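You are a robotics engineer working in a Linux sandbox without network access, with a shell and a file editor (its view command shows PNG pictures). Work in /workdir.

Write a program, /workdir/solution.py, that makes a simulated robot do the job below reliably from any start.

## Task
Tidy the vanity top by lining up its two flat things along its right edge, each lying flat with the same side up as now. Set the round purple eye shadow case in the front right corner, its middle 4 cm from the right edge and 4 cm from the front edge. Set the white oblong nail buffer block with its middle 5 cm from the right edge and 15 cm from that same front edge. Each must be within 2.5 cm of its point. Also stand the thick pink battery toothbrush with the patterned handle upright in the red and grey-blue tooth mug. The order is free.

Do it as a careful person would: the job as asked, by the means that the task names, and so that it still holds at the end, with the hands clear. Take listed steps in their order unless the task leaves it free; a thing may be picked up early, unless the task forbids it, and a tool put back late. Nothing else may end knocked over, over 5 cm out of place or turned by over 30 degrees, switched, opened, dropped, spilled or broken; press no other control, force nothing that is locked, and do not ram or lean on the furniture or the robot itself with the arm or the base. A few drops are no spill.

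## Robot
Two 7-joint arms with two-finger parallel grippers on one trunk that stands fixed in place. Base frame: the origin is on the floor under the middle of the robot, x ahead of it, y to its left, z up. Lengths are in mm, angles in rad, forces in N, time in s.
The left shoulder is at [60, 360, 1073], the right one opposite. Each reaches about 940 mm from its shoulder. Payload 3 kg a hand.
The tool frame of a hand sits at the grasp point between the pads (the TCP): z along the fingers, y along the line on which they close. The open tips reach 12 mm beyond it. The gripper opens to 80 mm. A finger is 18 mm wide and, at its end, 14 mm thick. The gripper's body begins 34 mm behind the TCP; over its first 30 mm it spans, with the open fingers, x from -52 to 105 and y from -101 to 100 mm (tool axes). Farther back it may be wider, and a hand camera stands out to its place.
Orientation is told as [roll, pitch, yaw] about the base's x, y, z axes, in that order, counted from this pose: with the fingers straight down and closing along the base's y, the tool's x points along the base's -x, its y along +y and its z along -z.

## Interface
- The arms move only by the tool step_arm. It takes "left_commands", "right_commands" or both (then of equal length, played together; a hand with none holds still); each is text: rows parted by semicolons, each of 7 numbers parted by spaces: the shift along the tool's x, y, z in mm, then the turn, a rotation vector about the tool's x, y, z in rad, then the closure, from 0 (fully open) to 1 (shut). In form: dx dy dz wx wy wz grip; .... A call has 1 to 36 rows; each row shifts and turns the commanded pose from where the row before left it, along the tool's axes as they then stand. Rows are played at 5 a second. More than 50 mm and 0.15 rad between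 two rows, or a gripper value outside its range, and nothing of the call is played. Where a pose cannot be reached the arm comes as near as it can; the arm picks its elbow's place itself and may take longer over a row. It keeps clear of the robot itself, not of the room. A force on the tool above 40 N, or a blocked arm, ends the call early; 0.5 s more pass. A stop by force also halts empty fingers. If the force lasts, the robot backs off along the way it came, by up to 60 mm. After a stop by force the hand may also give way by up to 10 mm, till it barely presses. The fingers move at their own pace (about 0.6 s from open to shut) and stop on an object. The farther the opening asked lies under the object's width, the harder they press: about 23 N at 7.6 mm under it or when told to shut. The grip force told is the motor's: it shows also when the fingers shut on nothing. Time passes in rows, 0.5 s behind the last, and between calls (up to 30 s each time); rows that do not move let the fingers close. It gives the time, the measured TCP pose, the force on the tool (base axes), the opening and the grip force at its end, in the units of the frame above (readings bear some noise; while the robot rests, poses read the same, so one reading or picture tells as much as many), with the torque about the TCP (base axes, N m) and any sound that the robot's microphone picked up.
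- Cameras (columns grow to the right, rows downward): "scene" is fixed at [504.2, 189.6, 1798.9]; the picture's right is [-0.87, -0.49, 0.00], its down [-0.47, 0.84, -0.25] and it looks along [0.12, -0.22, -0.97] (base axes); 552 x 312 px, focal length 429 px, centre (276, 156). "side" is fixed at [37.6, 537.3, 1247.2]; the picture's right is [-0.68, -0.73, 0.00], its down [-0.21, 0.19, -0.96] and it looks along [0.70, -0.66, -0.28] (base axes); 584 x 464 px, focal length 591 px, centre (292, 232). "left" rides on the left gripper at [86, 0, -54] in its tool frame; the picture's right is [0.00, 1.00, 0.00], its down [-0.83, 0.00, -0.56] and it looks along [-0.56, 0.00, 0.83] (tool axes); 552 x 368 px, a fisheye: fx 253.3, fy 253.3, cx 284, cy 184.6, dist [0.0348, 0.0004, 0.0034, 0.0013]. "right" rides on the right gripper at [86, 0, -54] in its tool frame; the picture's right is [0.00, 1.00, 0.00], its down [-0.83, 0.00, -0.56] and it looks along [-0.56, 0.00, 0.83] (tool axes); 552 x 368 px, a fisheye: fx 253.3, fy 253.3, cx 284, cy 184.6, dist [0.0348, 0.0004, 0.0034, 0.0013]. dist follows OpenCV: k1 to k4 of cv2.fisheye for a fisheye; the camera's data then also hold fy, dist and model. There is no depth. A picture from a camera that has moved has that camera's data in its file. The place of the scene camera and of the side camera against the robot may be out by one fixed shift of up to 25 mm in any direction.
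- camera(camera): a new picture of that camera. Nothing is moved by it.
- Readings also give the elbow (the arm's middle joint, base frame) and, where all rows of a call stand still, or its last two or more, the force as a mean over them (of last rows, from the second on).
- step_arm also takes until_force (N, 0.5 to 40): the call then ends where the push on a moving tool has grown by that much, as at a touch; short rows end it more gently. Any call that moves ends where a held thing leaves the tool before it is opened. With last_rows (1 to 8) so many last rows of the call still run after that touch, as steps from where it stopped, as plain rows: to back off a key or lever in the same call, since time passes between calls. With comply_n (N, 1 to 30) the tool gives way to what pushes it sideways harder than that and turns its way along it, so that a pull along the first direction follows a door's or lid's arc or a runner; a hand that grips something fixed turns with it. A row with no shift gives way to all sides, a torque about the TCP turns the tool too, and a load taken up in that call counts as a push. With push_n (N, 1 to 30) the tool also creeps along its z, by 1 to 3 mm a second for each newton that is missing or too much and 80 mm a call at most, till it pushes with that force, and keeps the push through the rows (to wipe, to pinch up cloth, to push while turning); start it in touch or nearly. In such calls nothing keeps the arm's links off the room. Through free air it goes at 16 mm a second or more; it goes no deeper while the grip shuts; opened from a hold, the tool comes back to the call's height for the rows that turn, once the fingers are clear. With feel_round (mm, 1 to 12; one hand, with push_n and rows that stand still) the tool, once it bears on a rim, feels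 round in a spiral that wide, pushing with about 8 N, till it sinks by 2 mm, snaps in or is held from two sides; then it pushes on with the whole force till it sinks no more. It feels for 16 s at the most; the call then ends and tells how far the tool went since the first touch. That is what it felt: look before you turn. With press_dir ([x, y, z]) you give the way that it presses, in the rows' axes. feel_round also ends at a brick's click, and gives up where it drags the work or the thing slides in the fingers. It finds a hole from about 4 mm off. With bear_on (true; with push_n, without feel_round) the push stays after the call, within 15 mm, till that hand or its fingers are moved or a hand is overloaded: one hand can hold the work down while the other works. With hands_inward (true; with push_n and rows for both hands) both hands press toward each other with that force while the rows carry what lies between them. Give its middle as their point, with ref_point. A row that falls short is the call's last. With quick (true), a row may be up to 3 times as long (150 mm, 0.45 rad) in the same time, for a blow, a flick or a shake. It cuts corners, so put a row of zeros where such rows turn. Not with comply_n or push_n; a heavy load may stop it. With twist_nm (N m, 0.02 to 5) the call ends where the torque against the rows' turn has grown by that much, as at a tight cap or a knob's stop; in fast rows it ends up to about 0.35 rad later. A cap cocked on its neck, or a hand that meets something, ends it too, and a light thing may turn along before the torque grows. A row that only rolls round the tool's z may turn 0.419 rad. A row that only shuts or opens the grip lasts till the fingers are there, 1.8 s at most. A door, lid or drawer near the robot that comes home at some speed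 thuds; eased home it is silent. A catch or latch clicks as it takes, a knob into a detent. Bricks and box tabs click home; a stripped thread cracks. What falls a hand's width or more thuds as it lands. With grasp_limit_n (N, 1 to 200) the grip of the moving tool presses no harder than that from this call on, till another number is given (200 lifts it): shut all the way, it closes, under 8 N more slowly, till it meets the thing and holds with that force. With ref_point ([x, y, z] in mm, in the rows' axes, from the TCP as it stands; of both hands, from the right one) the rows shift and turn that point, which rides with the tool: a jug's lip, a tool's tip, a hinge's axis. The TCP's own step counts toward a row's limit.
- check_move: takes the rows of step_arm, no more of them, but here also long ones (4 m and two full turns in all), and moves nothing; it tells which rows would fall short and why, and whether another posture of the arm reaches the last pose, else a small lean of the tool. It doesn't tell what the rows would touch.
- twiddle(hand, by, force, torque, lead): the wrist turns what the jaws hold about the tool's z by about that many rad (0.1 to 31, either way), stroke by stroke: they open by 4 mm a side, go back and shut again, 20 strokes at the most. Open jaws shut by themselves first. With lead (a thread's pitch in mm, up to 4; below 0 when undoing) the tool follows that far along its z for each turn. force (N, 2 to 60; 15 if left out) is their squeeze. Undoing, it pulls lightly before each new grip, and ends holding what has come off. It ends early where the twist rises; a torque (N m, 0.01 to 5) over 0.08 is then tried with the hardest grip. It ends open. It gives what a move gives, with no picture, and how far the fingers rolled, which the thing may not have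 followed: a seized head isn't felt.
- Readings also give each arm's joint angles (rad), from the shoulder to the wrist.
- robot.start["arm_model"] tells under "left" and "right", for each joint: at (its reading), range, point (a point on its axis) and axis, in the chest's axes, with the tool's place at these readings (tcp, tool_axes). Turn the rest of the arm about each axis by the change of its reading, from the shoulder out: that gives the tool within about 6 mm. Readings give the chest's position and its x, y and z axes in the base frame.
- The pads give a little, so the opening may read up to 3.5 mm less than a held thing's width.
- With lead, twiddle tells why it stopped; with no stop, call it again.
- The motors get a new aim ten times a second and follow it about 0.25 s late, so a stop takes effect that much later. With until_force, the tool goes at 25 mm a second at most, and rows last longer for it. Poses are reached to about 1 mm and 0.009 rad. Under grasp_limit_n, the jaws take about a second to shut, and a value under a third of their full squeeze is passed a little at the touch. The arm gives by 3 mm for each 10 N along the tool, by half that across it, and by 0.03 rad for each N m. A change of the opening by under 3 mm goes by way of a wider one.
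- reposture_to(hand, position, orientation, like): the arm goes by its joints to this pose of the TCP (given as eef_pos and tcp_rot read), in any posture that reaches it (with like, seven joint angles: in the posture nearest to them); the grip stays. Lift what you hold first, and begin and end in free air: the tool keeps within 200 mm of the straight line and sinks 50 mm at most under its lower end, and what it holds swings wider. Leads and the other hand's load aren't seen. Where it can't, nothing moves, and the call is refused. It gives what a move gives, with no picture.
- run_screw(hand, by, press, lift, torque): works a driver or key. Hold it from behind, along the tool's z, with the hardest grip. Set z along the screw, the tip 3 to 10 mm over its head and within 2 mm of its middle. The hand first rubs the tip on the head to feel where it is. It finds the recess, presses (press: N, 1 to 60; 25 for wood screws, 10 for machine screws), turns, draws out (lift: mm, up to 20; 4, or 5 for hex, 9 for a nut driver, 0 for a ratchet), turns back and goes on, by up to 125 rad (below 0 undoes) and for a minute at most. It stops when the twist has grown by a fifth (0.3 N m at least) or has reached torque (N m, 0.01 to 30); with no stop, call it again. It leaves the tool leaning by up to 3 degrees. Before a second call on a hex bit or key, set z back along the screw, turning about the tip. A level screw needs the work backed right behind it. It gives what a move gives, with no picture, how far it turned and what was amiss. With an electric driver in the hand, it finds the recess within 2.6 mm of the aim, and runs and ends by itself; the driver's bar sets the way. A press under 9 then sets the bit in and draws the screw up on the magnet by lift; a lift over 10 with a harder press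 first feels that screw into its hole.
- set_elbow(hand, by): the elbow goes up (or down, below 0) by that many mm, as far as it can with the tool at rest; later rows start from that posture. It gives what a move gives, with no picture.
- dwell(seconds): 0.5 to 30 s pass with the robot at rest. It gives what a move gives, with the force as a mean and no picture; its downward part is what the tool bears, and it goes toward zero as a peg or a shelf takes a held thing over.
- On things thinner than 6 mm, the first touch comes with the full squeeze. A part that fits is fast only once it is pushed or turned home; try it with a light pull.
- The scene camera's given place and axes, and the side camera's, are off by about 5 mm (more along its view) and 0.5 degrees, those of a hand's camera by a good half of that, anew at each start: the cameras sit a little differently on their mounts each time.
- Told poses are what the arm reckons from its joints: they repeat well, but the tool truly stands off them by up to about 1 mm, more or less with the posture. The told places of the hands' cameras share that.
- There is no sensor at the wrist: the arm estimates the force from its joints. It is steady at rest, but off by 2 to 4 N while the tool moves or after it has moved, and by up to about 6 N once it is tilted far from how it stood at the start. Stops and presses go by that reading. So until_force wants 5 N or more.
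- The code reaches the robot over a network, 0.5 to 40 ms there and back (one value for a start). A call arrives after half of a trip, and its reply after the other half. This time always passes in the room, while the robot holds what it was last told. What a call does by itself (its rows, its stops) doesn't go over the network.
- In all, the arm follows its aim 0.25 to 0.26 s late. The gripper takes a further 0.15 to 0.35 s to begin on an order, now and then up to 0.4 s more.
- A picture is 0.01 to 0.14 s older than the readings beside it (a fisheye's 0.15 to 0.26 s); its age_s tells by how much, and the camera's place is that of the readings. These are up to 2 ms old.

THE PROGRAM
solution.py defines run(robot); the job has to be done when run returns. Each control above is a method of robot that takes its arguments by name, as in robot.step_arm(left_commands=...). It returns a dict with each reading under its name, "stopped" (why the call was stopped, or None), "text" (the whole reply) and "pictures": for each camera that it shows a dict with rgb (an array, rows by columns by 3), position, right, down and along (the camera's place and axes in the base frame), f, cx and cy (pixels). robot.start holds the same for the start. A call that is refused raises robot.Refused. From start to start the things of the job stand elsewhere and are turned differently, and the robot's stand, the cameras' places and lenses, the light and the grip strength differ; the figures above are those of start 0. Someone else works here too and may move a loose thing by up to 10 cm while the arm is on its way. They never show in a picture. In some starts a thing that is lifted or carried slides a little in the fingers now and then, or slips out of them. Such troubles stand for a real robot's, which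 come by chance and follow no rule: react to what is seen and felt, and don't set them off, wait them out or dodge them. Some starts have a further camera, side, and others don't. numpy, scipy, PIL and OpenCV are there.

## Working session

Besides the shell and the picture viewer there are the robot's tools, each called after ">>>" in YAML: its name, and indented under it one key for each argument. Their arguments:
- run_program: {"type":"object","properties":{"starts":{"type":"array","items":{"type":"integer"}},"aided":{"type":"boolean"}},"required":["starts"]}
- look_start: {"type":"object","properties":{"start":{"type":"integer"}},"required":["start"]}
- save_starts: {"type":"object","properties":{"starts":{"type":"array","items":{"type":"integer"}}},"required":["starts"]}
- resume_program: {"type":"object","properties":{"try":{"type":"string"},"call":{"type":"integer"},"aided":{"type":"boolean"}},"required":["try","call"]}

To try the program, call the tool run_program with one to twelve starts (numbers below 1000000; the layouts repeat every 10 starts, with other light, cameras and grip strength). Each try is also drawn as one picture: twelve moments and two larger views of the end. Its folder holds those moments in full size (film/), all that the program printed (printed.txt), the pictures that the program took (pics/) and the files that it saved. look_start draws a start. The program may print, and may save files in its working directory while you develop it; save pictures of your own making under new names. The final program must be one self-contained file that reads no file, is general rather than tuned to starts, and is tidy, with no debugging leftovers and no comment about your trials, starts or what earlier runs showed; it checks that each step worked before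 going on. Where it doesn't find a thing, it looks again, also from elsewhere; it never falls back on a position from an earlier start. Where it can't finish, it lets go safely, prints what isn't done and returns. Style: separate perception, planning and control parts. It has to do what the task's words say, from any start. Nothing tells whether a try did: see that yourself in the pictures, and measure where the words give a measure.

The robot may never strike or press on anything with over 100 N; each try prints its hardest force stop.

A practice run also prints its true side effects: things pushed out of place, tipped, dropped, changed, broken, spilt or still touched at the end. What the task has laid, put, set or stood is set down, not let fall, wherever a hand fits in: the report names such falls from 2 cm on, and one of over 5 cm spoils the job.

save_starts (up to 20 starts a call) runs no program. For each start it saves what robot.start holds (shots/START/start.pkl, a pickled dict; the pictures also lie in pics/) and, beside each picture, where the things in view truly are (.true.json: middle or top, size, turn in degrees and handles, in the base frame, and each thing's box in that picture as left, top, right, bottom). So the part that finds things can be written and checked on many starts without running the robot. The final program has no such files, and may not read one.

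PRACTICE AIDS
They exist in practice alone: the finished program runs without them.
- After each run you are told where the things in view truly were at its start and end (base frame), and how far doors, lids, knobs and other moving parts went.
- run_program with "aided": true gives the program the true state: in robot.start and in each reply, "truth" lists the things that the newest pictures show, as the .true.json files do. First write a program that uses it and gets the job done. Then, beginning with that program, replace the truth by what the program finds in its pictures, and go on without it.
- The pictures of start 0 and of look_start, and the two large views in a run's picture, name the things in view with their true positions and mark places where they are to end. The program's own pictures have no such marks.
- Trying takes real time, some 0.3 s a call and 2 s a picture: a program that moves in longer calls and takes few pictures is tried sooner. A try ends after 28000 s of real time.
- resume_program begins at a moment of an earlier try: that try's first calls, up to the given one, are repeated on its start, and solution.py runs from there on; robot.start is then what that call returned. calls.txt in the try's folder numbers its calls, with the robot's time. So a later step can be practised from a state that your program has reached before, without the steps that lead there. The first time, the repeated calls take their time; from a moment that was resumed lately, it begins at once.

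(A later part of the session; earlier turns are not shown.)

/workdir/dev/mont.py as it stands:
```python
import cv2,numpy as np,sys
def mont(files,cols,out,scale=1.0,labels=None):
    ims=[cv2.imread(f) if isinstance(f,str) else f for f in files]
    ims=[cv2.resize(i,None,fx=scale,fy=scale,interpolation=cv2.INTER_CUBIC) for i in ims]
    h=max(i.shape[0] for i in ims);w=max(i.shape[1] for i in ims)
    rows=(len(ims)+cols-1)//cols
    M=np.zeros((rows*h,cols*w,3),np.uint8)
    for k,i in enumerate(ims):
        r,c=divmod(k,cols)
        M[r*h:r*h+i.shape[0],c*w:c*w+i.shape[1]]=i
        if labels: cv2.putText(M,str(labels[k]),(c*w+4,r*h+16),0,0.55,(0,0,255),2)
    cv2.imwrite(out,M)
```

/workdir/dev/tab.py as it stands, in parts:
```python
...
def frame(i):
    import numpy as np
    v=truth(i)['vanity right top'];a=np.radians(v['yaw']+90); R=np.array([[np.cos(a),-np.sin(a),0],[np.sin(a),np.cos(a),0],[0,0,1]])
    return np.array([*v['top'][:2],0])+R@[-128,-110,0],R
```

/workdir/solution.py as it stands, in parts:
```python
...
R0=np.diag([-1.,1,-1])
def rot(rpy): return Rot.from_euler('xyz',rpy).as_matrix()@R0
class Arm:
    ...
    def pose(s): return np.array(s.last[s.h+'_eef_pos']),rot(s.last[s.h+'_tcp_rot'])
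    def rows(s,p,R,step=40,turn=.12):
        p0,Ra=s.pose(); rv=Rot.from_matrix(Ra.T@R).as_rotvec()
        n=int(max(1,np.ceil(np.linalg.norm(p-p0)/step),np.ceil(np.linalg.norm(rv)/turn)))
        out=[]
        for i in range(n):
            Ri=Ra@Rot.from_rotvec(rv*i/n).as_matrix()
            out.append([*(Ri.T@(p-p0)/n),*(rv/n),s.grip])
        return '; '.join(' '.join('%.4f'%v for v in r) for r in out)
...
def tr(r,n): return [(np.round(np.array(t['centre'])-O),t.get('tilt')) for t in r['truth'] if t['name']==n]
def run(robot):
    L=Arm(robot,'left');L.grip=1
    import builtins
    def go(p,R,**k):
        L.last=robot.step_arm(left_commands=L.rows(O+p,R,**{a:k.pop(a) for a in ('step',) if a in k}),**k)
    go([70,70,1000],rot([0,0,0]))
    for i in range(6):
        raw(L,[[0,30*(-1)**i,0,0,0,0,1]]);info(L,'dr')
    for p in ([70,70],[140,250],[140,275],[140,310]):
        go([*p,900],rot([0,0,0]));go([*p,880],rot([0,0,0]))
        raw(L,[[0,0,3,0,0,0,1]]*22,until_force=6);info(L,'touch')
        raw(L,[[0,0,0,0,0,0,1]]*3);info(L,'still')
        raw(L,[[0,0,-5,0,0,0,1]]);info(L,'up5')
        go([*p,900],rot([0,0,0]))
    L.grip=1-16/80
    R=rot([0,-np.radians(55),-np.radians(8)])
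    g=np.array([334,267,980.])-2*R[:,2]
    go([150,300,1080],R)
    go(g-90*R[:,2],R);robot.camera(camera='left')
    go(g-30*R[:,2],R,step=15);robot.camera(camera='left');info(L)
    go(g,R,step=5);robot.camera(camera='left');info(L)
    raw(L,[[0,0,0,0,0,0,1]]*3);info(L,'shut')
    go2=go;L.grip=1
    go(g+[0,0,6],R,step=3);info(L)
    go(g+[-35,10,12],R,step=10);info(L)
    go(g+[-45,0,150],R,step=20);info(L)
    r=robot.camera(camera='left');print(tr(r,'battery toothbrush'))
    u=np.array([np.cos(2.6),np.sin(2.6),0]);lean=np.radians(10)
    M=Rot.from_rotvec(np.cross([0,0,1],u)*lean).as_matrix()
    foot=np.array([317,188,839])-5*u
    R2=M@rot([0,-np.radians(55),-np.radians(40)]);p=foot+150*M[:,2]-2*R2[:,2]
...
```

>>> run_program:
  starts: [0]
  aided: true

```text
start 0: the program crashed; ended at 56 s after 49 calls; force stops 0; side effects: kid brush pink is still touched; picture: runs/004_start0/film.png
truly, at the start (base frame, mm): nail buffer middle [577.0, 76.0, 838.0], turned -90.0 degrees; vanity right top top [650.0, 0.0, 830.0], turned -90.0 degrees; eye shadow case middle [638.0, 37.0, 835.0], turned -12.0 degrees; battery toothbrush middle [856.0, 157.0, 919.0], turned -90.0 degrees; tooth mug middle [839.0, 78.0, 893.0], turned -90.0 degrees; lotion bottle pump middle [717.0, -326.0, 993.0], slid to -0.0 (shut 0.0, open 13.0); deodorant can cap middle [674.0, -448.0, 961.0], turned -80.0 degrees; lotion bottle pump middle [816.0, -318.0, 1033.0], slid to -0.0 (shut 0.0, open 13.0); washbasin tap lever middle [827.0, 398.0, 937.0], turned to -0.0 degrees (shut 0.0, open 28.0); deodorant can cap middle [668.0, -362.0, 856.0], turned -90.0 degrees; toothbrush middle [760.0, -42.0, 938.0], turned -141.0 degrees; mouth rinse bottle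 flip lid middle [804.0, -41.0, 1000.0], turned to -0.0 degrees (shut 0.0, open 150.0); toothbrush middle [752.0, -25.0, 938.0], turned -165.0 degrees; toothbrush middle [773.0, -53.0, 938.0], turned -122.0 degrees; toothbrush middle [751.0, -8.0, 938.0], turned 175.0 degrees; lotion bottle middle [724.0, -328.0, 866.0], turned -105.0 degrees
truly, at the end (base frame, mm): nail buffer middle [577.0, 76.0, 838.0], turned -90.0 degrees; vanity right top top [650.0, 0.0, 830.0], turned -90.0 degrees; eye shadow case middle [638.0, 37.0, 835.0], turned -12.0 degrees; battery toothbrush middle [805.0, 98.0, 1044.0], turned -121.0 degrees; tooth mug middle [839.0, 78.0, 893.0], turned -90.0 degrees; mouth rinse bottle flip lid middle [804.0, -41.0, 1000.0], turned to -0.0 degrees (shut 0.0, open 150.0); toothbrush middle [822.0, 28.0, 938.0], turned 60.0 degrees; toothbrush middle [756.0, 9.0, 938.0], turned 153.0 degrees; toothbrush middle [751.0, -8.0, 938.0], turned 175.0 degrees; toothbrush middle [752.0, -25.0, 938.0], turned -165.0 degrees; toothpaste tube middle [830.0, -7.0, 938.0], turned -85.0 degrees; toothpaste tube middle [786.0, 17.0, 920.0], turned -15.0 degrees; toothbrush middle [838.0, -38.0, 938.0], turned -33.0 degrees; toothbrush middle [760.0, -42.0, 938.0], turned -141.0 degrees; toothbrush middle [773.0, -53.0, 938.0], turned -122.0 degrees; battery toothbrush middle [858.0, 127.0, 919.0], turned -90.0 degrees
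truly, parts that move: lotion bottle pump slides from 0 (shut) to 13 (open) mm: -0 at the start, -0 to -0 on the way, -0 at the end; washbasin tap lever turns from 0 (shut) to 28 (open) degrees: -0 at the start, -0 to -0 on the way, -0 at the end; mouth rinse bottle flip lid turns from 0 (shut) to 150 (open) degrees: -0 at the start, -0 to -0 on the way, -0 at the end; eye shadow case lid turns from 0 (shut) to 125 (open) degrees: -0 at the start, -0 to -0 on the way, -0 at the end
gap 0.0 18.4 None 29.1
up5 [140.6 275.4 864.4] [-0.003, -0.002, -0.002] F [-0.5, 0.5, -2.5] gap 0.0 18.0 None 29.8
touch [139.6 309.7 848.3] [-0.002, 0.002, 0.0] F [-0.9, 0.5, -1.5] gap 0.0 18.1 stopped in row 13 (left hand): the force on the tool changed by as much as was asked; the commanded pose now lies on the row's line, as far along as the tool got 35.3
still [139.6 309.7 848.3] [-0.002, 0.002, 0.0] F [-1.1, 0.7, -1.4] gap 0.0 18.3 None 36.4
up5 [139.6 309.5 853.6] [-0.002, 0.002, 0.0] F [-2.4, -0.1, -1.3] gap 0.0 18.3 None 37.1
 [308.6 269.5 998.4] [0.002, -0.955, -0.148] F [-1.0, 0.6, -0.9] gap 16.1 0.0 None 44.9
 [331.6 267.2 979.8] [0.004, -0.955, -0.14] F [0.0, 0.3, -2.0] gap 16.1 0.0 None 46.6
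shut [331.7 267.4 980. ] [-0.009, -0.96, -0.131] F [0.2, -0.6, -1.6] gap 6.0 22.8 None 48.1
 [332.2 267.  987.4] [0.01, -0.961, -0.146] F [-1.6, -0.7, -3.6] gap 6.2 23.0 None 49.2
 [297.3 277.1 993. ] [-0.002, -0.96, -0.136] F [0.5, -0.7, -2.7] gap 6.0 22.5 None 50.6
 [ 287.8  268.2 1131.5] [-0.004, -0.956, -0.136] F [-1.2, 0.0, -3.6] gap 6.0 23.5 None 52.5
[(array([ 287.,  267., 1066.]), 2), (array([336., 237., 919.]), 0)]
 [ 277.1  211.6 1120.7] [0.073, -1.133, -0.761] F [-0.3, -0.4, -1.6] gap 5.8 22.9 None 54.8
[(array([ 282.,  209., 1055.]), 5), (array([336., 237., 919.]), 0)]
 [ 279.   209.  1109.5] [0.075, -1.133, -0.763] F [-0.7, -1.0, -0.8] gap 5.8 23.1 stopped in row 3 (left hand): the force on the tool changed by as much as was asked; the commanded pose now lies on the row's line, as far along as the tool got 56.3
[(array([ 283.,  208., 1044.]), 4), (array([336., 237., 919.]), 0)]
Traceback (most recent call last):
  File "solution.py", line 60, in run
    go(p-6*M[:,2],R2,step=2,until_force=5);info(L);print(p)
    ~~^^^^^^^^^^^^^^^^^^^^^^^^^^^^^^^^^^^^
  File "solution.py", line 29, in go
    L.last=robot.step_arm(left_commands=L.rows(O+p,R,**{a:k.pop(a) for a in ('step',) if a in k}),**k)
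           ~~~~~~~~~~~~~~^^^^^^^^^^^^^^^^^^^^^^^^^^^^^^^^^^^^^^^^^^^^^^^^^^^^^^^^^^^^^^^^^^^^^^^^^^^^^
Refused: the rows must be a list of 1 to 36 entries
```

```bash
cd /workdir; cut -c1-150 runs/004_start0/printed.txt | head -22; python3 -c "
import sys,glob;sys.path.insert(0,'dev')
from mont import *
f=sorted(glob.glob('runs/004_start0/pics/*.png'))[4:]
mont(f,3,'dev/z.png',1,labels=[x[-12:] for x in f])
"
```

```text
dr [ 69.6 100.1 999.9] [-0.002, 0.005, 0.003] F [-1.6, 0.5, -0.5] gap 0.0 18.0 None 3.5
dr [  69.8   71.  1000.1] [0.002, 0.005, 0.006] F [-0.5, 1.4, -0.9] gap 0.0 17.8 None 4.2
dr [ 69.7 100.4 999.5] [-0.002, 0.005, 0.001] F [-0.3, 0.2, -0.6] gap 0.0 18.0 None 4.8
dr [ 70.4  70.6 999.5] [0.002, 0.005, 0.005] F [-1.0, 1.3, -2.0] gap 0.0 18.0 None 5.5
dr [ 69.6 100.2 999.8] [-0.002, 0.004, 0.002] F [0.0, -0.4, -0.9] gap 0.0 18.3 None 6.2
dr [ 69.7  70.2 999.3] [0.001, 0.006, 0.003] F [-1.5, 0.7, -1.7] gap 0.0 17.8 None 7.1
touch [ 70.4  70.1 841.3] [0.005, -0.002, -0.004] F [-2.1, 0.6, -0.8] gap 0.0 18.4 stopped in row 15 (left hand): the force on the tool changed by as 
still [ 70.4  70.1 841.3] [0.005, -0.002, -0.004] F [-1.8, 0.4, -1.2] gap 0.0 17.6 None 13.7
up5 [ 70.2  70.2 846.7] [0.005, -0.003, -0.004] F [-0.9, -0.5, -2.9] gap 0.0 17.7 None 14.4
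touch [140.  249.6 855.6] [0.002, 0.0, -0.002] F [-0.2, 0.4, -0.8] gap 0.0 18.3 stopped in row 11 (left hand): the force on the tool changed by as muc
still [140.1 249.6 855.6] [0.002, 0.0, -0.002] F [-0.7, -0.3, -1.5] gap 0.0 18.2 None 21.3
up5 [140.2 249.7 860.3] [0.002, 0.0, -0.002] F [0.0, 1.5, -1.8] gap 0.0 18.6 None 22.0
touch [140.4 275.2 859.4] [-0.003, -0.002, -0.002] F [-1.0, 0.2, -0.5] gap 0.0 17.4 stopped in row 9 (left hand): the force on the tool changed by as 
still [140.4 275.2 859.4] [-0.003, -0.002, -0.002] F [-0.9, 0.0, -0.8] gap 0.0 18.4 None 29.1
up5 [140.6 275.4 864.4] [-0.003, -0.002, -0.002] F [-0.5, 0.5, -2.5] gap 0.0 18.0 None 29.8
touch [139.6 309.7 848.3] [-0.002, 0.002, 0.0] F [-0.9, 0.5, -1.5] gap 0.0 18.1 stopped in row 13 (left hand): the force on the tool changed by as muc
still [139.6 309.7 848.3] [-0.002, 0.002, 0.0] F [-1.1, 0.7, -1.4] gap 0.0 18.3 None 36.4
up5 [139.6 309.5 853.6] [-0.002, 0.002, 0.0] F [-2.4, -0.1, -1.3] gap 0.0 18.3 None 37.1
 [308.6 269.5 998.4] [0.002, -0.955, -0.148] F [-1.0, 0.6, -0.9] gap 16.1 0.0 None 44.9
 [331.6 267.2 979.8] [0.004, -0.955, -0.14] F [0.0, 0.3, -2.0] gap 16.1 0.0 None 46.6
shut [331.7 267.4 980. ] [-0.009, -0.96, -0.131] F [0.2, -0.6, -1.6] gap 6.0 22.8 None 48.1
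 [332.2 267.  987.4] [0.01, -0.961, -0.146] F [-1.6, -0.7, -3.6] gap 6.2 23.0 None 49.2
```

View /workdir/dev/z.png

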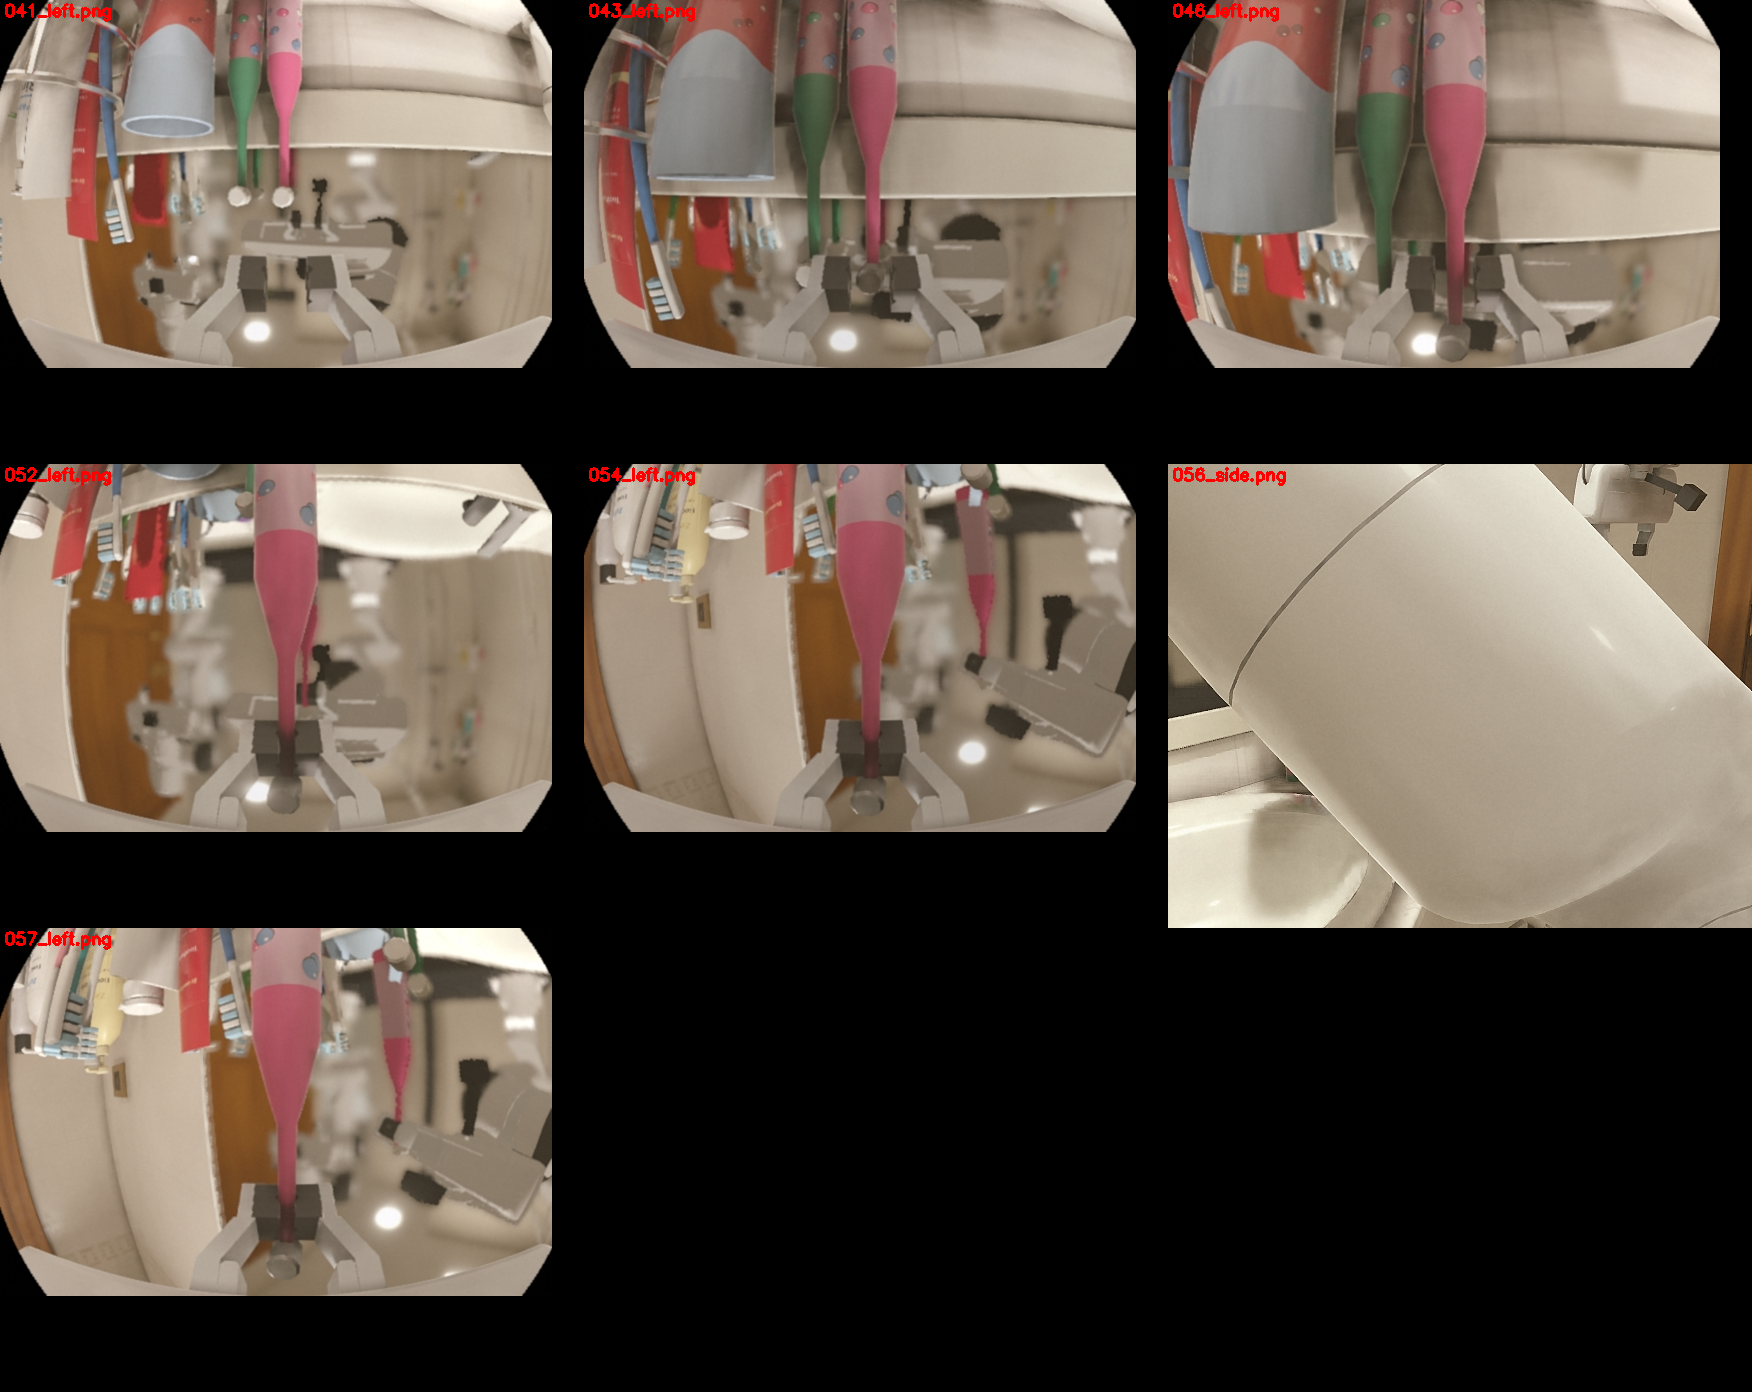

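```bash
cd /workdir; tail -12 runs/004_start0/calls.txt; python3 - <<'E'
s=open('solution.py').read()
s=s[:s.index('def run')]
s+='''
def run(robot):
    L=Arm(robot,'left');L.grip=1
    def go(p,R,**k):
        L.last=robot.step_arm(left_commands=L.rows(O+p,R,**{a:k.pop(a) for a in ('step','turn') if a in k}),**k)
    def show(t):
        r=robot.camera(camera='left');p,R=L.pose();c=[x for x in tr(r,'battery toothbrush') if x[0][2]>925 or x[0][1]>245][0]
        d=c[0]-(p-O);print(t,'rel',np.round(d,1),'tool',np.round(R.T@d,1),'tilt',c[1],L.last['left_finger_gap'],L.last['t'],L.last['stopped'])
    p=np.array([200,230,1050.])
    R=lambda th,ro=0:rot([np.radians(-ro),0,0])@R0@rot([0,-np.radians(th),0])
    go(p,R(55),step=15);show('55')
    L.last=robot.dwell(seconds=5);show('dwell')
    go(p,R(65),turn=.04);show('65')
    L.last=robot.dwell(seconds=3);show('dwell')
    L.last=robot.dwell(seconds=10);show('dwell')
    go(p,R(45),turn=.04);show('45')
    L.last=robot.dwell(seconds=3);show('dwell')
    go(p,R(25),turn=.04);show('25')
    L.last=robot.dwell(seconds=3);show('dwell')
    go(p,R(55),turn=.04);show('55')
    go(p,R(55,12),turn=.04);show('55 roll')
    L.last=robot.dwell(seconds=10);show('dwell')
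'''
open('solution.py','w').write(s)
E
```

```text
37 46.6 s step_arm
38 46.6 s camera
39 48.1 s step_arm
40 49.2 s step_arm
41 50.6 s step_arm
42 52.5 s step_arm
43 52.5 s camera
44 54.8 s step_arm
45 54.8 s camera
46 56.3 s step_arm
47 56.3 s camera
48 56.4 s camera
```

>>> resume_program:
  try: "runs/004_start0"
  call: 44
  aided: true

```text
start 0: the program ran to its end; ended at 106 s after 24 calls; force stops 0; side effects: kid cup tipped; kid cup was pushed out of place; hair grip was pushed out of place; kid brush pink is still touched; picture: runs/005_start0/film.png
truly, at the start (base frame, mm): nail buffer middle [577.0, 76.0, 838.0], turned -90.0 degrees; vanity right top top [650.0, 0.0, 830.0], turned -90.0 degrees; eye shadow case middle [638.0, 37.0, 835.0], turned -12.0 degrees; battery toothbrush middle [856.0, 157.0, 919.0], turned -90.0 degrees; tooth mug middle [839.0, 78.0, 893.0], turned -90.0 degrees; lotion bottle pump middle [717.0, -326.0, 993.0], slid to -0.0 (shut 0.0, open 13.0); deodorant can cap middle [674.0, -448.0, 961.0], turned -80.0 degrees; lotion bottle pump middle [816.0, -318.0, 1033.0], slid to -0.0 (shut 0.0, open 13.0); washbasin tap lever middle [827.0, 398.0, 937.0], turned to -0.0 degrees (shut 0.0, open 28.0); deodorant can cap middle [668.0, -362.0, 856.0], turned -90.0 degrees; toothbrush middle [760.0, -42.0, 938.0], turned -141.0 degrees; mouth rinse bottle flip lid middle [804.0, -41.0, 1000.0], turned to -0.0 degrees (shut 0.0, open 150.0); toothbrush middle [752.0, -25.0, 938.0], turned -165.0 degrees; toothbrush middle [773.0, -53.0, 938.0], turned -122.0 degrees; toothbrush middle [751.0, -8.0, 938.0], turned 175.0 degrees; lotion bottle middle [724.0, -328.0, 866.0], turned -105.0 degrees
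truly, at the end (base frame, mm): nail buffer middle [577.0, 76.0, 838.0], turned -90.0 degrees; vanity right top top [650.0, 0.0, 830.0], turned -90.0 degrees; eye shadow case middle [638.0, 37.0, 835.0], turned -12.0 degrees; battery toothbrush middle [709.0, 107.0, 986.0], turned -84.0 degrees; tooth mug middle [817.0, 81.0, 862.0], turned -88.0 degrees; toothbrush middle [756.0, 9.0, 938.0], turned 153.0 degrees; toothbrush middle [751.0, -8.0, 938.0], turned 175.0 degrees; toothbrush middle [822.0, 28.0, 938.0], turned 60.0 degrees; toothbrush middle [752.0, -25.0, 938.0], turned -165.0 degrees; toothpaste tube middle [786.0, 17.0, 920.0], turned -15.0 degrees; mouth rinse bottle flip lid middle [804.0, -41.0, 1000.0], turned to -0.0 degrees (shut 0.0, open 150.0); toothbrush middle [760.0, -42.0, 938.0], turned -141.0 degrees; toothpaste tube middle [830.0, -7.0, 938.0], turned -85.0 degrees; toothbrush middle [773.0, -53.0, 938.0], turned -123.0 degrees; battery toothbrush middle [858.0, 127.0, 919.0], turned -90.0 degrees; toothbrush middle [838.0, -38.0, 938.0], turned -33.0 degrees
truly, parts that move: lotion bottle pump slides from 0 (shut) to 13 (open) mm: -0 at the start, -0 to -0 on the way, -0 at the end; washbasin tap lever turns from 0 (shut) to 28 (open) degrees: -0 at the start, -0 to -0 on the way, -0 at the end; mouth rinse bottle flip lid turns from 0 (shut) to 150 (open) degrees: -0 at the start, -0 to -0 on the way, -0 at the end; eye shadow case lid turns from 0 (shut) to 125 (open) degrees: -0 at the start, -0 to -0 on the way, -0 at the end
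55 rel [-12.9   0.2 -65.4] tool [61.   0.3 26.9] tilt 12 5.5 56.9 None
dwell rel [-12.9   0.3 -65.3] tool [60.9  0.4 26.9] tilt 12 5.5 62.4 None
65 rel [ -1.6   0.2 -66.5] tool [60.9  0.  26.9] tilt 2 5.5 64.7 None
dwell rel [ -1.5   0.5 -66.4] tool [60.7  0.3 26.9] tilt 2 5.5 68.2 None
dwell rel [ -1.5   0.5 -66.4] tool [60.7  0.3 26.9] tilt 2 5.5 78.7 None
45 rel [-24.   -0.3 -62.9] tool [61.7  0.1 27. ] tilt 21 5.5 81.0 None
dwell rel [-23.1  -0.3 -62.8] tool [61.   0.1 27.5] tilt 21 5.5 84.6 None
25 rel [-43.9   0.2 -49.7] tool [60.7  0.1 26.7] tilt 42 5.5 86.9 None
dwell rel [-43.8   0.3 -49.5] tool [60.5  0.2 26.6] tilt 42 5.5 90.4 None
55 rel [-13.2   0.4 -66. ] tool [61.6  0.2 27. ] tilt 12 5.5 93.7 None
55 roll rel [-13.4 -13.1 -64. ] tool [61.1  0.4 26.7] tilt 17 5.5 95.4 None
dwell rel [-13.4 -13.3 -63.8] tool [61.   0.1 26.6] tilt 17 5.5 105.9 None
```

```bash
cd /workdir; python3 - <<'E'
s=open('solution.py').read()
s=s[:s.index("    p=np.array([200,230")]
s+='''
    R=lambda th,ro=0:rot([np.radians(-ro),0,0])@R0@rot([0,-np.radians(th),0])
    show('shut')
    g,Q=L.pose();g=g-O
    go(g+[0,0,6],Q,step=3);show('6')
    L.last=robot.dwell(seconds=3);show('dwell')
    go(g+[-35,10,12],Q,step=10);show('out')
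    p=np.array([240,260,1020.])
    go(p,R(55),step=15);show('55')
    L.last=robot.dwell(seconds=5);show('dwell')
    go(p,R(65),turn=.04);show('65')
    L.last=robot.dwell(seconds=3);show('dwell')
    L.last=robot.dwell(seconds=10);show('dwell')
    go(p,R(45),turn=.04);show('45')
    L.last=robot.dwell(seconds=3);show('dwell')
    go(p,R(25),turn=.04);show('25')
    L.last=robot.dwell(seconds=3);show('dwell')
    go(p,R(55),turn=.04);show('55')
'''
open('solution.py','w').write(s)
E
```

```text
(no output)
```

>>> resume_program:
  try: "runs/004_start0"
  call: 39
  aided: true

```text
start 0: the program ran to its end; ended at 92 s after 27 calls; force stops 0; side effects: kid brush pink is still touched; picture: runs/006_start0/film.png
truly, at the start (base frame, mm): nail buffer middle [577.0, 76.0, 838.0], turned -90.0 degrees; vanity right top top [650.0, 0.0, 830.0], turned -90.0 degrees; eye shadow case middle [638.0, 37.0, 835.0], turned -12.0 degrees; battery toothbrush middle [856.0, 157.0, 919.0], turned -90.0 degrees; tooth mug middle [839.0, 78.0, 893.0], turned -90.0 degrees; lotion bottle pump middle [717.0, -326.0, 993.0], slid to -0.0 (shut 0.0, open 13.0); deodorant can cap middle [674.0, -448.0, 961.0], turned -80.0 degrees; lotion bottle pump middle [816.0, -318.0, 1033.0], slid to -0.0 (shut 0.0, open 13.0); washbasin tap lever middle [827.0, 398.0, 937.0], turned to -0.0 degrees (shut 0.0, open 28.0); deodorant can cap middle [668.0, -362.0, 856.0], turned -90.0 degrees; toothbrush middle [760.0, -42.0, 938.0], turned -141.0 degrees; mouth rinse bottle flip lid middle [804.0, -41.0, 1000.0], turned to -0.0 degrees (shut 0.0, open 150.0); toothbrush middle [752.0, -25.0, 938.0], turned -165.0 degrees; toothbrush middle [773.0, -53.0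, 938.0], turned -122.0 degrees; toothbrush middle [751.0, -8.0, 938.0], turned 175.0 degrees; lotion bottle middle [724.0, -328.0, 866.0], turned -105.0 degrees
truly, at the end (base frame, mm): nail buffer middle [577.0, 76.0, 838.0], turned -90.0 degrees; vanity right top top [650.0, 0.0, 830.0], turned -90.0 degrees; eye shadow case middle [638.0, 37.0, 835.0], turned -12.0 degrees; battery toothbrush middle [769.0, 150.0, 954.0], turned -82.0 degrees; tooth mug middle [839.0, 78.0, 893.0], turned -90.0 degrees; toothbrush middle [822.0, 28.0, 938.0], turned 60.0 degrees; toothbrush middle [756.0, 9.0, 938.0], turned 153.0 degrees; battery toothbrush middle [858.0, 127.0, 919.0], turned -90.0 degrees; toothbrush middle [751.0, -8.0, 938.0], turned 175.0 degrees; toothpaste tube middle [786.0, 17.0, 920.0], turned -15.0 degrees; toothbrush middle [752.0, -25.0, 938.0], turned -165.0 degrees; mouth rinse bottle flip lid middle [804.0, -41.0, 1000.0], turned to -0.0 degrees (shut 0.0, open 150.0); toothpaste tube middle [830.0, -7.0, 938.0], turned -85.0 degrees; hair grip middle [806.0, 91.0, 836.0], turned -105.0 degrees; toothbrush middle [760.0, -42.0, 938.0], turned -141.0 degrees; toothbrush middle [838.0, -38.0, 938.0], turned -33.0 degrees
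truly, parts that move: lotion bottle pump slides from 0 (shut) to 13 (open) mm: -0 at the start, -0 to -0 on the way, -0 at the end; washbasin tap lever turns from 0 (shut) to 28 (open) degrees: -0 at the start, -0 to -0 on the way, -0 at the end; mouth rinse bottle flip lid turns from 0 (shut) to 150 (open) degrees: -0 at the start, -0 to -0 on the way, -0 at the end; eye shadow case lid turns from 0 (shut) to 125 (open) degrees: -0 at the start, -0 to -0 on the way, -0 at the end
shut rel [  2.1  -0.7 -61.4] tool [49.1 -0.1 37. ] tilt 0 6.0 48.1 None
6 rel [  1.   -1.4 -66.1] tool [53.5 -0.9 38.9] tilt 1 6.7 49.1 None
dwell rel [  1.1  -1.3 -65.8] tool [53.2 -0.8 38.8] tilt 1 6.0 52.6 None
out rel [  1.1  -0.4 -66.4] tool [53.7 -0.2 39.1] tilt 1 5.8 53.9 None
55 rel [  1.5  -0.2 -66.6] tool [53.8 -0.5 39.3] tilt 0 5.8 55.4 None
dwell rel [  1.4  -0.1 -66.3] tool [53.7 -0.3 38.9] tilt 0 5.8 60.9 None
65 rel [ 12.6  -1.1 -64.8] tool [53.4 -0.9 38.8] tilt 9 6.0 62.6 None
dwell rel [ 13.1  -0.5 -64.6] tool [53.  -0.3 39.1] tilt 9 6.0 66.2 None
dwell rel [ 13.1  -0.5 -64.6] tool [53.  -0.3 39.1] tilt 9 6.0 76.7 None
45 rel [-10.4  -1.1 -65.1] tool [53.3 -0.7 38.9] tilt 11 6.0 79.0 None
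dwell rel [-10.3  -0.8 -65.3] tool [53.4 -0.5 39. ] tilt 11 6.0 82.5 None
25 rel [-27.2   0.1 -60.2] tool [50.   0.  43.2] tilt 26 6.0 84.8 None
dwell rel [-27.2  -0.1 -60.2] tool [50.1 -0.3 43.1] tilt 26 6.0 88.3 None
55 rel [  6.6   0.  -66. ] tool [50.2 -0.3 43.4] tilt 4 6.0 91.6 None
```

```bash
mkdir -p /workdir/src; cd /workdir/src; cat > a_head.py <<'E'
"""Tidy the vanity: line up the eye shadow case and the nail buffer along the
right edge, and stand the pink battery toothbrush in the tooth mug.

The file has four parts: geometry, perception, planning and control; the job
at the end puts them together.  Lengths are in mm, angles in rad.  Once the
vanity is found, all places are in its frame: the origin is the front right
corner of the top, x points to the mirror, y to the left and z up.
"""
import itertools
from collections import namedtuple

import cv2
import numpy as np
from scipy import ndimage
from scipy.optimize import least_squares
from scipy.spatial.transform import Rotation

# =============================================================================
# The job, and the shapes of the things in it
# =============================================================================

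CASE_GOAL = np.array([40.0, 40.0, 0.0])
BUFFER_GOAL = np.array([150.0, 50.0, 0.0])

TOP_HEIGHT = 830.0
MIRROR_X = 354.0
BASIN_MIDDLE, BASIN_RADII = np.array([143.0, 507.0]), np.array([228.0, 274.0])

CASE_RADIUS, CASE_HEIGHT = 26.0, 16.0
BUFFER_SIZE = np.array([85.0, 26.0, 16.0])
MUG_HEIGHT, MUG_FLOOR, MUG_RIM_RADIUS, MUG_FOOT_RADIUS = 125.0, 7.0, 32.5, 27.0
BRUSH_LENGTH = 178.0
# Height above the foot and radius: handle, shoulder, neck.
BRUSH_PROFILE = np.array([[0, 12.8], [84, 13.3], [118, 3.7], [164, 3.1]])
BRUSH_HEAD_HEIGHT, BRUSH_HEAD_RADIUS = 171.0, 7.0

# =============================================================================
# Geometry
# =============================================================================

UP = np.array([0.0, 0.0, 1.0])
FINGERS_DOWN = np.diag([-1.0, 1.0, -1.0])
deg = np.radians


class Pose:
    """A place p and axes R (as columns)."""

    def __init__(self, p, R=np.eye(3)):
        self.p, self.R = np.array(p, float), R

    def __matmul__(self, inner):
        return Pose(self.place(inner.p), self.R @ inner.R)

    def place(self, points):
        """Points given in this frame, as seen from outside."""
        return np.asarray(points, float) @ self.R.T + self.p

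    def local(self, points):
        """Points given from outside, as seen in this frame."""
        return (np.asarray(points, float) - self.p) @ self.R

    def inverse(self):
        return Pose(-self.p @ self.R, self.R.T)

    def shifted(self, by):
        return Pose(self.p + by, self.R)

    def backed(self, by):
        """The pose drawn back along its own z."""
        return self.shifted(-by * self.R[:, 2])

    def distance_to(self, other):
        return norm(other.p - self.p)

    def angle_to(self, other):
        return norm(Rotation.from_matrix(self.R.T @ other.R).as_rotvec())

    @property
    def yaw(self):
        return np.arctan2(self.R[1, 0], self.R[0, 0])


def norm(v):
    return np.linalg.norm(v, axis=-1)


def unit(v):
    return v / (norm(v)[..., None] + 1e-12)


def heading(angle):
    """Level unit vectors at these angles from x."""
    return np.stack([np.cos(angle), np.sin(angle), np.zeros_like(angle)], -1)


def wrap(angle, period=2 * np.pi):
    return (angle + period / 2) % period - period / 2


def turn(vector):
    return Rotation.from_rotvec(vector).as_matrix()


def level_pose(x, y, yaw=0.0, z=0.0):
    return Pose([x, y, z], turn(UP * yaw))


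def axes_along(axis):
    """The least turn that brings z onto this axis."""
    pivot = np.cross(UP, axis)
    return turn(unit(pivot) * np.arctan2(norm(pivot), axis[2]))


def hand_axes(yaw, tilt=0.0):
    """Tool axes with the fingers raised by tilt from straight down toward yaw."""
    return turn(UP * yaw) @ turn([0, -tilt, 0]) @ FINGERS_DOWN


def hand_yaw(pose):
    return np.arctan2(-pose.R[0, 1], pose.R[1, 1])


def steps(start, end, stride, angle):
    """Poses along the straight way to end, at most stride and angle apart."""
    spin = Rotation.from_matrix(start.R.T @ end.R).as_rotvec()
    count = int(np.ceil(max(start.distance_to(end) / stride, norm(spin) / angle, 1)))
    return [Pose(start.p + share * (end.p - start.p), start.R @ turn(share * spin))
            for share in np.arange(1, count + 1) / count]


def path_steps(path, stride, angle):
    return [pose for a, b in zip(path, path[1:]) for pose in steps(a, b, stride, angle)]


def brush_radius(height):
    return np.interp(height, *BRUSH_PROFILE.T)


E
cat > d_control.py <<'E'
# =============================================================================
# Control
# =============================================================================

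class Setback(Exception):
    """A step did not work; the job looks again and takes it anew."""


class Arm:
    """One arm, moved through poses that are given in the vanity's frame."""

    MAX_ROWS, MAX_GAP = 36, 80.0
    FAST, CARRY, SLOW = (40.0, 0.12), (16.0, 0.08), (4.0, 0.03)  # mm and rad a row

    def __init__(self, robot, side):
        self.robot, self.side = robot, side
        self.frame = Pose([0, 0, 0])
        self.reading = robot.start
        self.aim = self._measured()
        self.closure = 0.0
        chest = Pose(robot.start["chest position"], np.array(robot.start["chest axes"]).T)
        self._shoulder = chest.place(robot.start["arm_model"][side]["point"][0])

    def _measured(self):
        angles = self.reading[self.side + "_tcp_rot"]
        return Pose(self.reading[self.side + "_eef_pos"],
                    Rotation.from_euler("xyz", angles).as_matrix() @ FINGERS_DOWN)

    @property
    def pose(self):
        return self.frame.inverse() @ self._measured()

    @property
    def shoulder(self):
        return self.frame.local(self._shoulder)

    @property
    def gap(self):
        return self.reading[self.side + "_finger_gap"]

    def _commands(self, start, poses):
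        rows = []
        for a, b in zip([start] + poses, poses):
            spin = Rotation.from_matrix(a.R.T @ b.R).as_rotvec()
            rows.append(" ".join(f"{v:.5f}" for v in (*a.local(b.p), *spin, self.closure)))
        return {self.side + "_commands": "; ".join(rows)}

    def _play(self, poses, **options):
        """Plays one row for each pose; tells whether the call ran to its end."""
        self.reading = self.robot.step_arm(**self._commands(self.aim, poses), **options)
        now = self._measured()
        on_aim = now.distance_to(poses[-1]) < 2.0 and now.angle_to(poses[-1]) < 0.02
        self.aim = poses[-1] if on_aim and not self.reading["stopped"] else now
        return not self.reading["stopped"]

    def reaches(self, path):
        """Whether the arm can follow these poses from where it is."""
        poses = [self.frame @ pose for pose in path]
        try:
            reply = self.robot.check_move(**self._commands(self.aim, poses))
        except self.robot.Refused:
            return False
        return "every row is in reach" in reply["text"]

    def try_move(self, path, pace=FAST, **options):
        """Follows the poses; tells whether the last one was reached."""
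        poses = path_steps([self.aim] + [self.frame @ pose for pose in path], *pace)
        for first in range(0, len(poses), self.MAX_ROWS):
            if not self._play(poses[first:first + self.MAX_ROWS], **options):
                return False
        return self.pose.distance_to(path[-1]) < 4.0 and self.pose.angle_to(path[-1]) < 0.05

    def move(self, path, pace=FAST, **options):
        if not self.try_move(path, pace, **options):
            raise Setback(f"the {self.side} hand stopped short: {self.reading['stopped']}")

    def feel(self, path):
        """Follows the poses slowly up to the first touch; tells whether there was none."""
        return self.try_move(path, self.SLOW, until_force=6)

    def set_gap(self, gap):
        closure = 1 - gap / self.MAX_GAP
        if closure != self.closure:
            self.closure = closure
            self._play([self.aim] * 3)

    def holds(self, width):
        """Whether the shut fingers stand as far apart as a thing of this width asks."""
        return self.closure == 1 and width - 4.5 < self.gap < width + 4.5

    def look(self):
        """A picture of this hand's camera."""
        return self.robot.camera(camera=self.side)["pictures"][self.side]


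E
```

```text
(no output)
```

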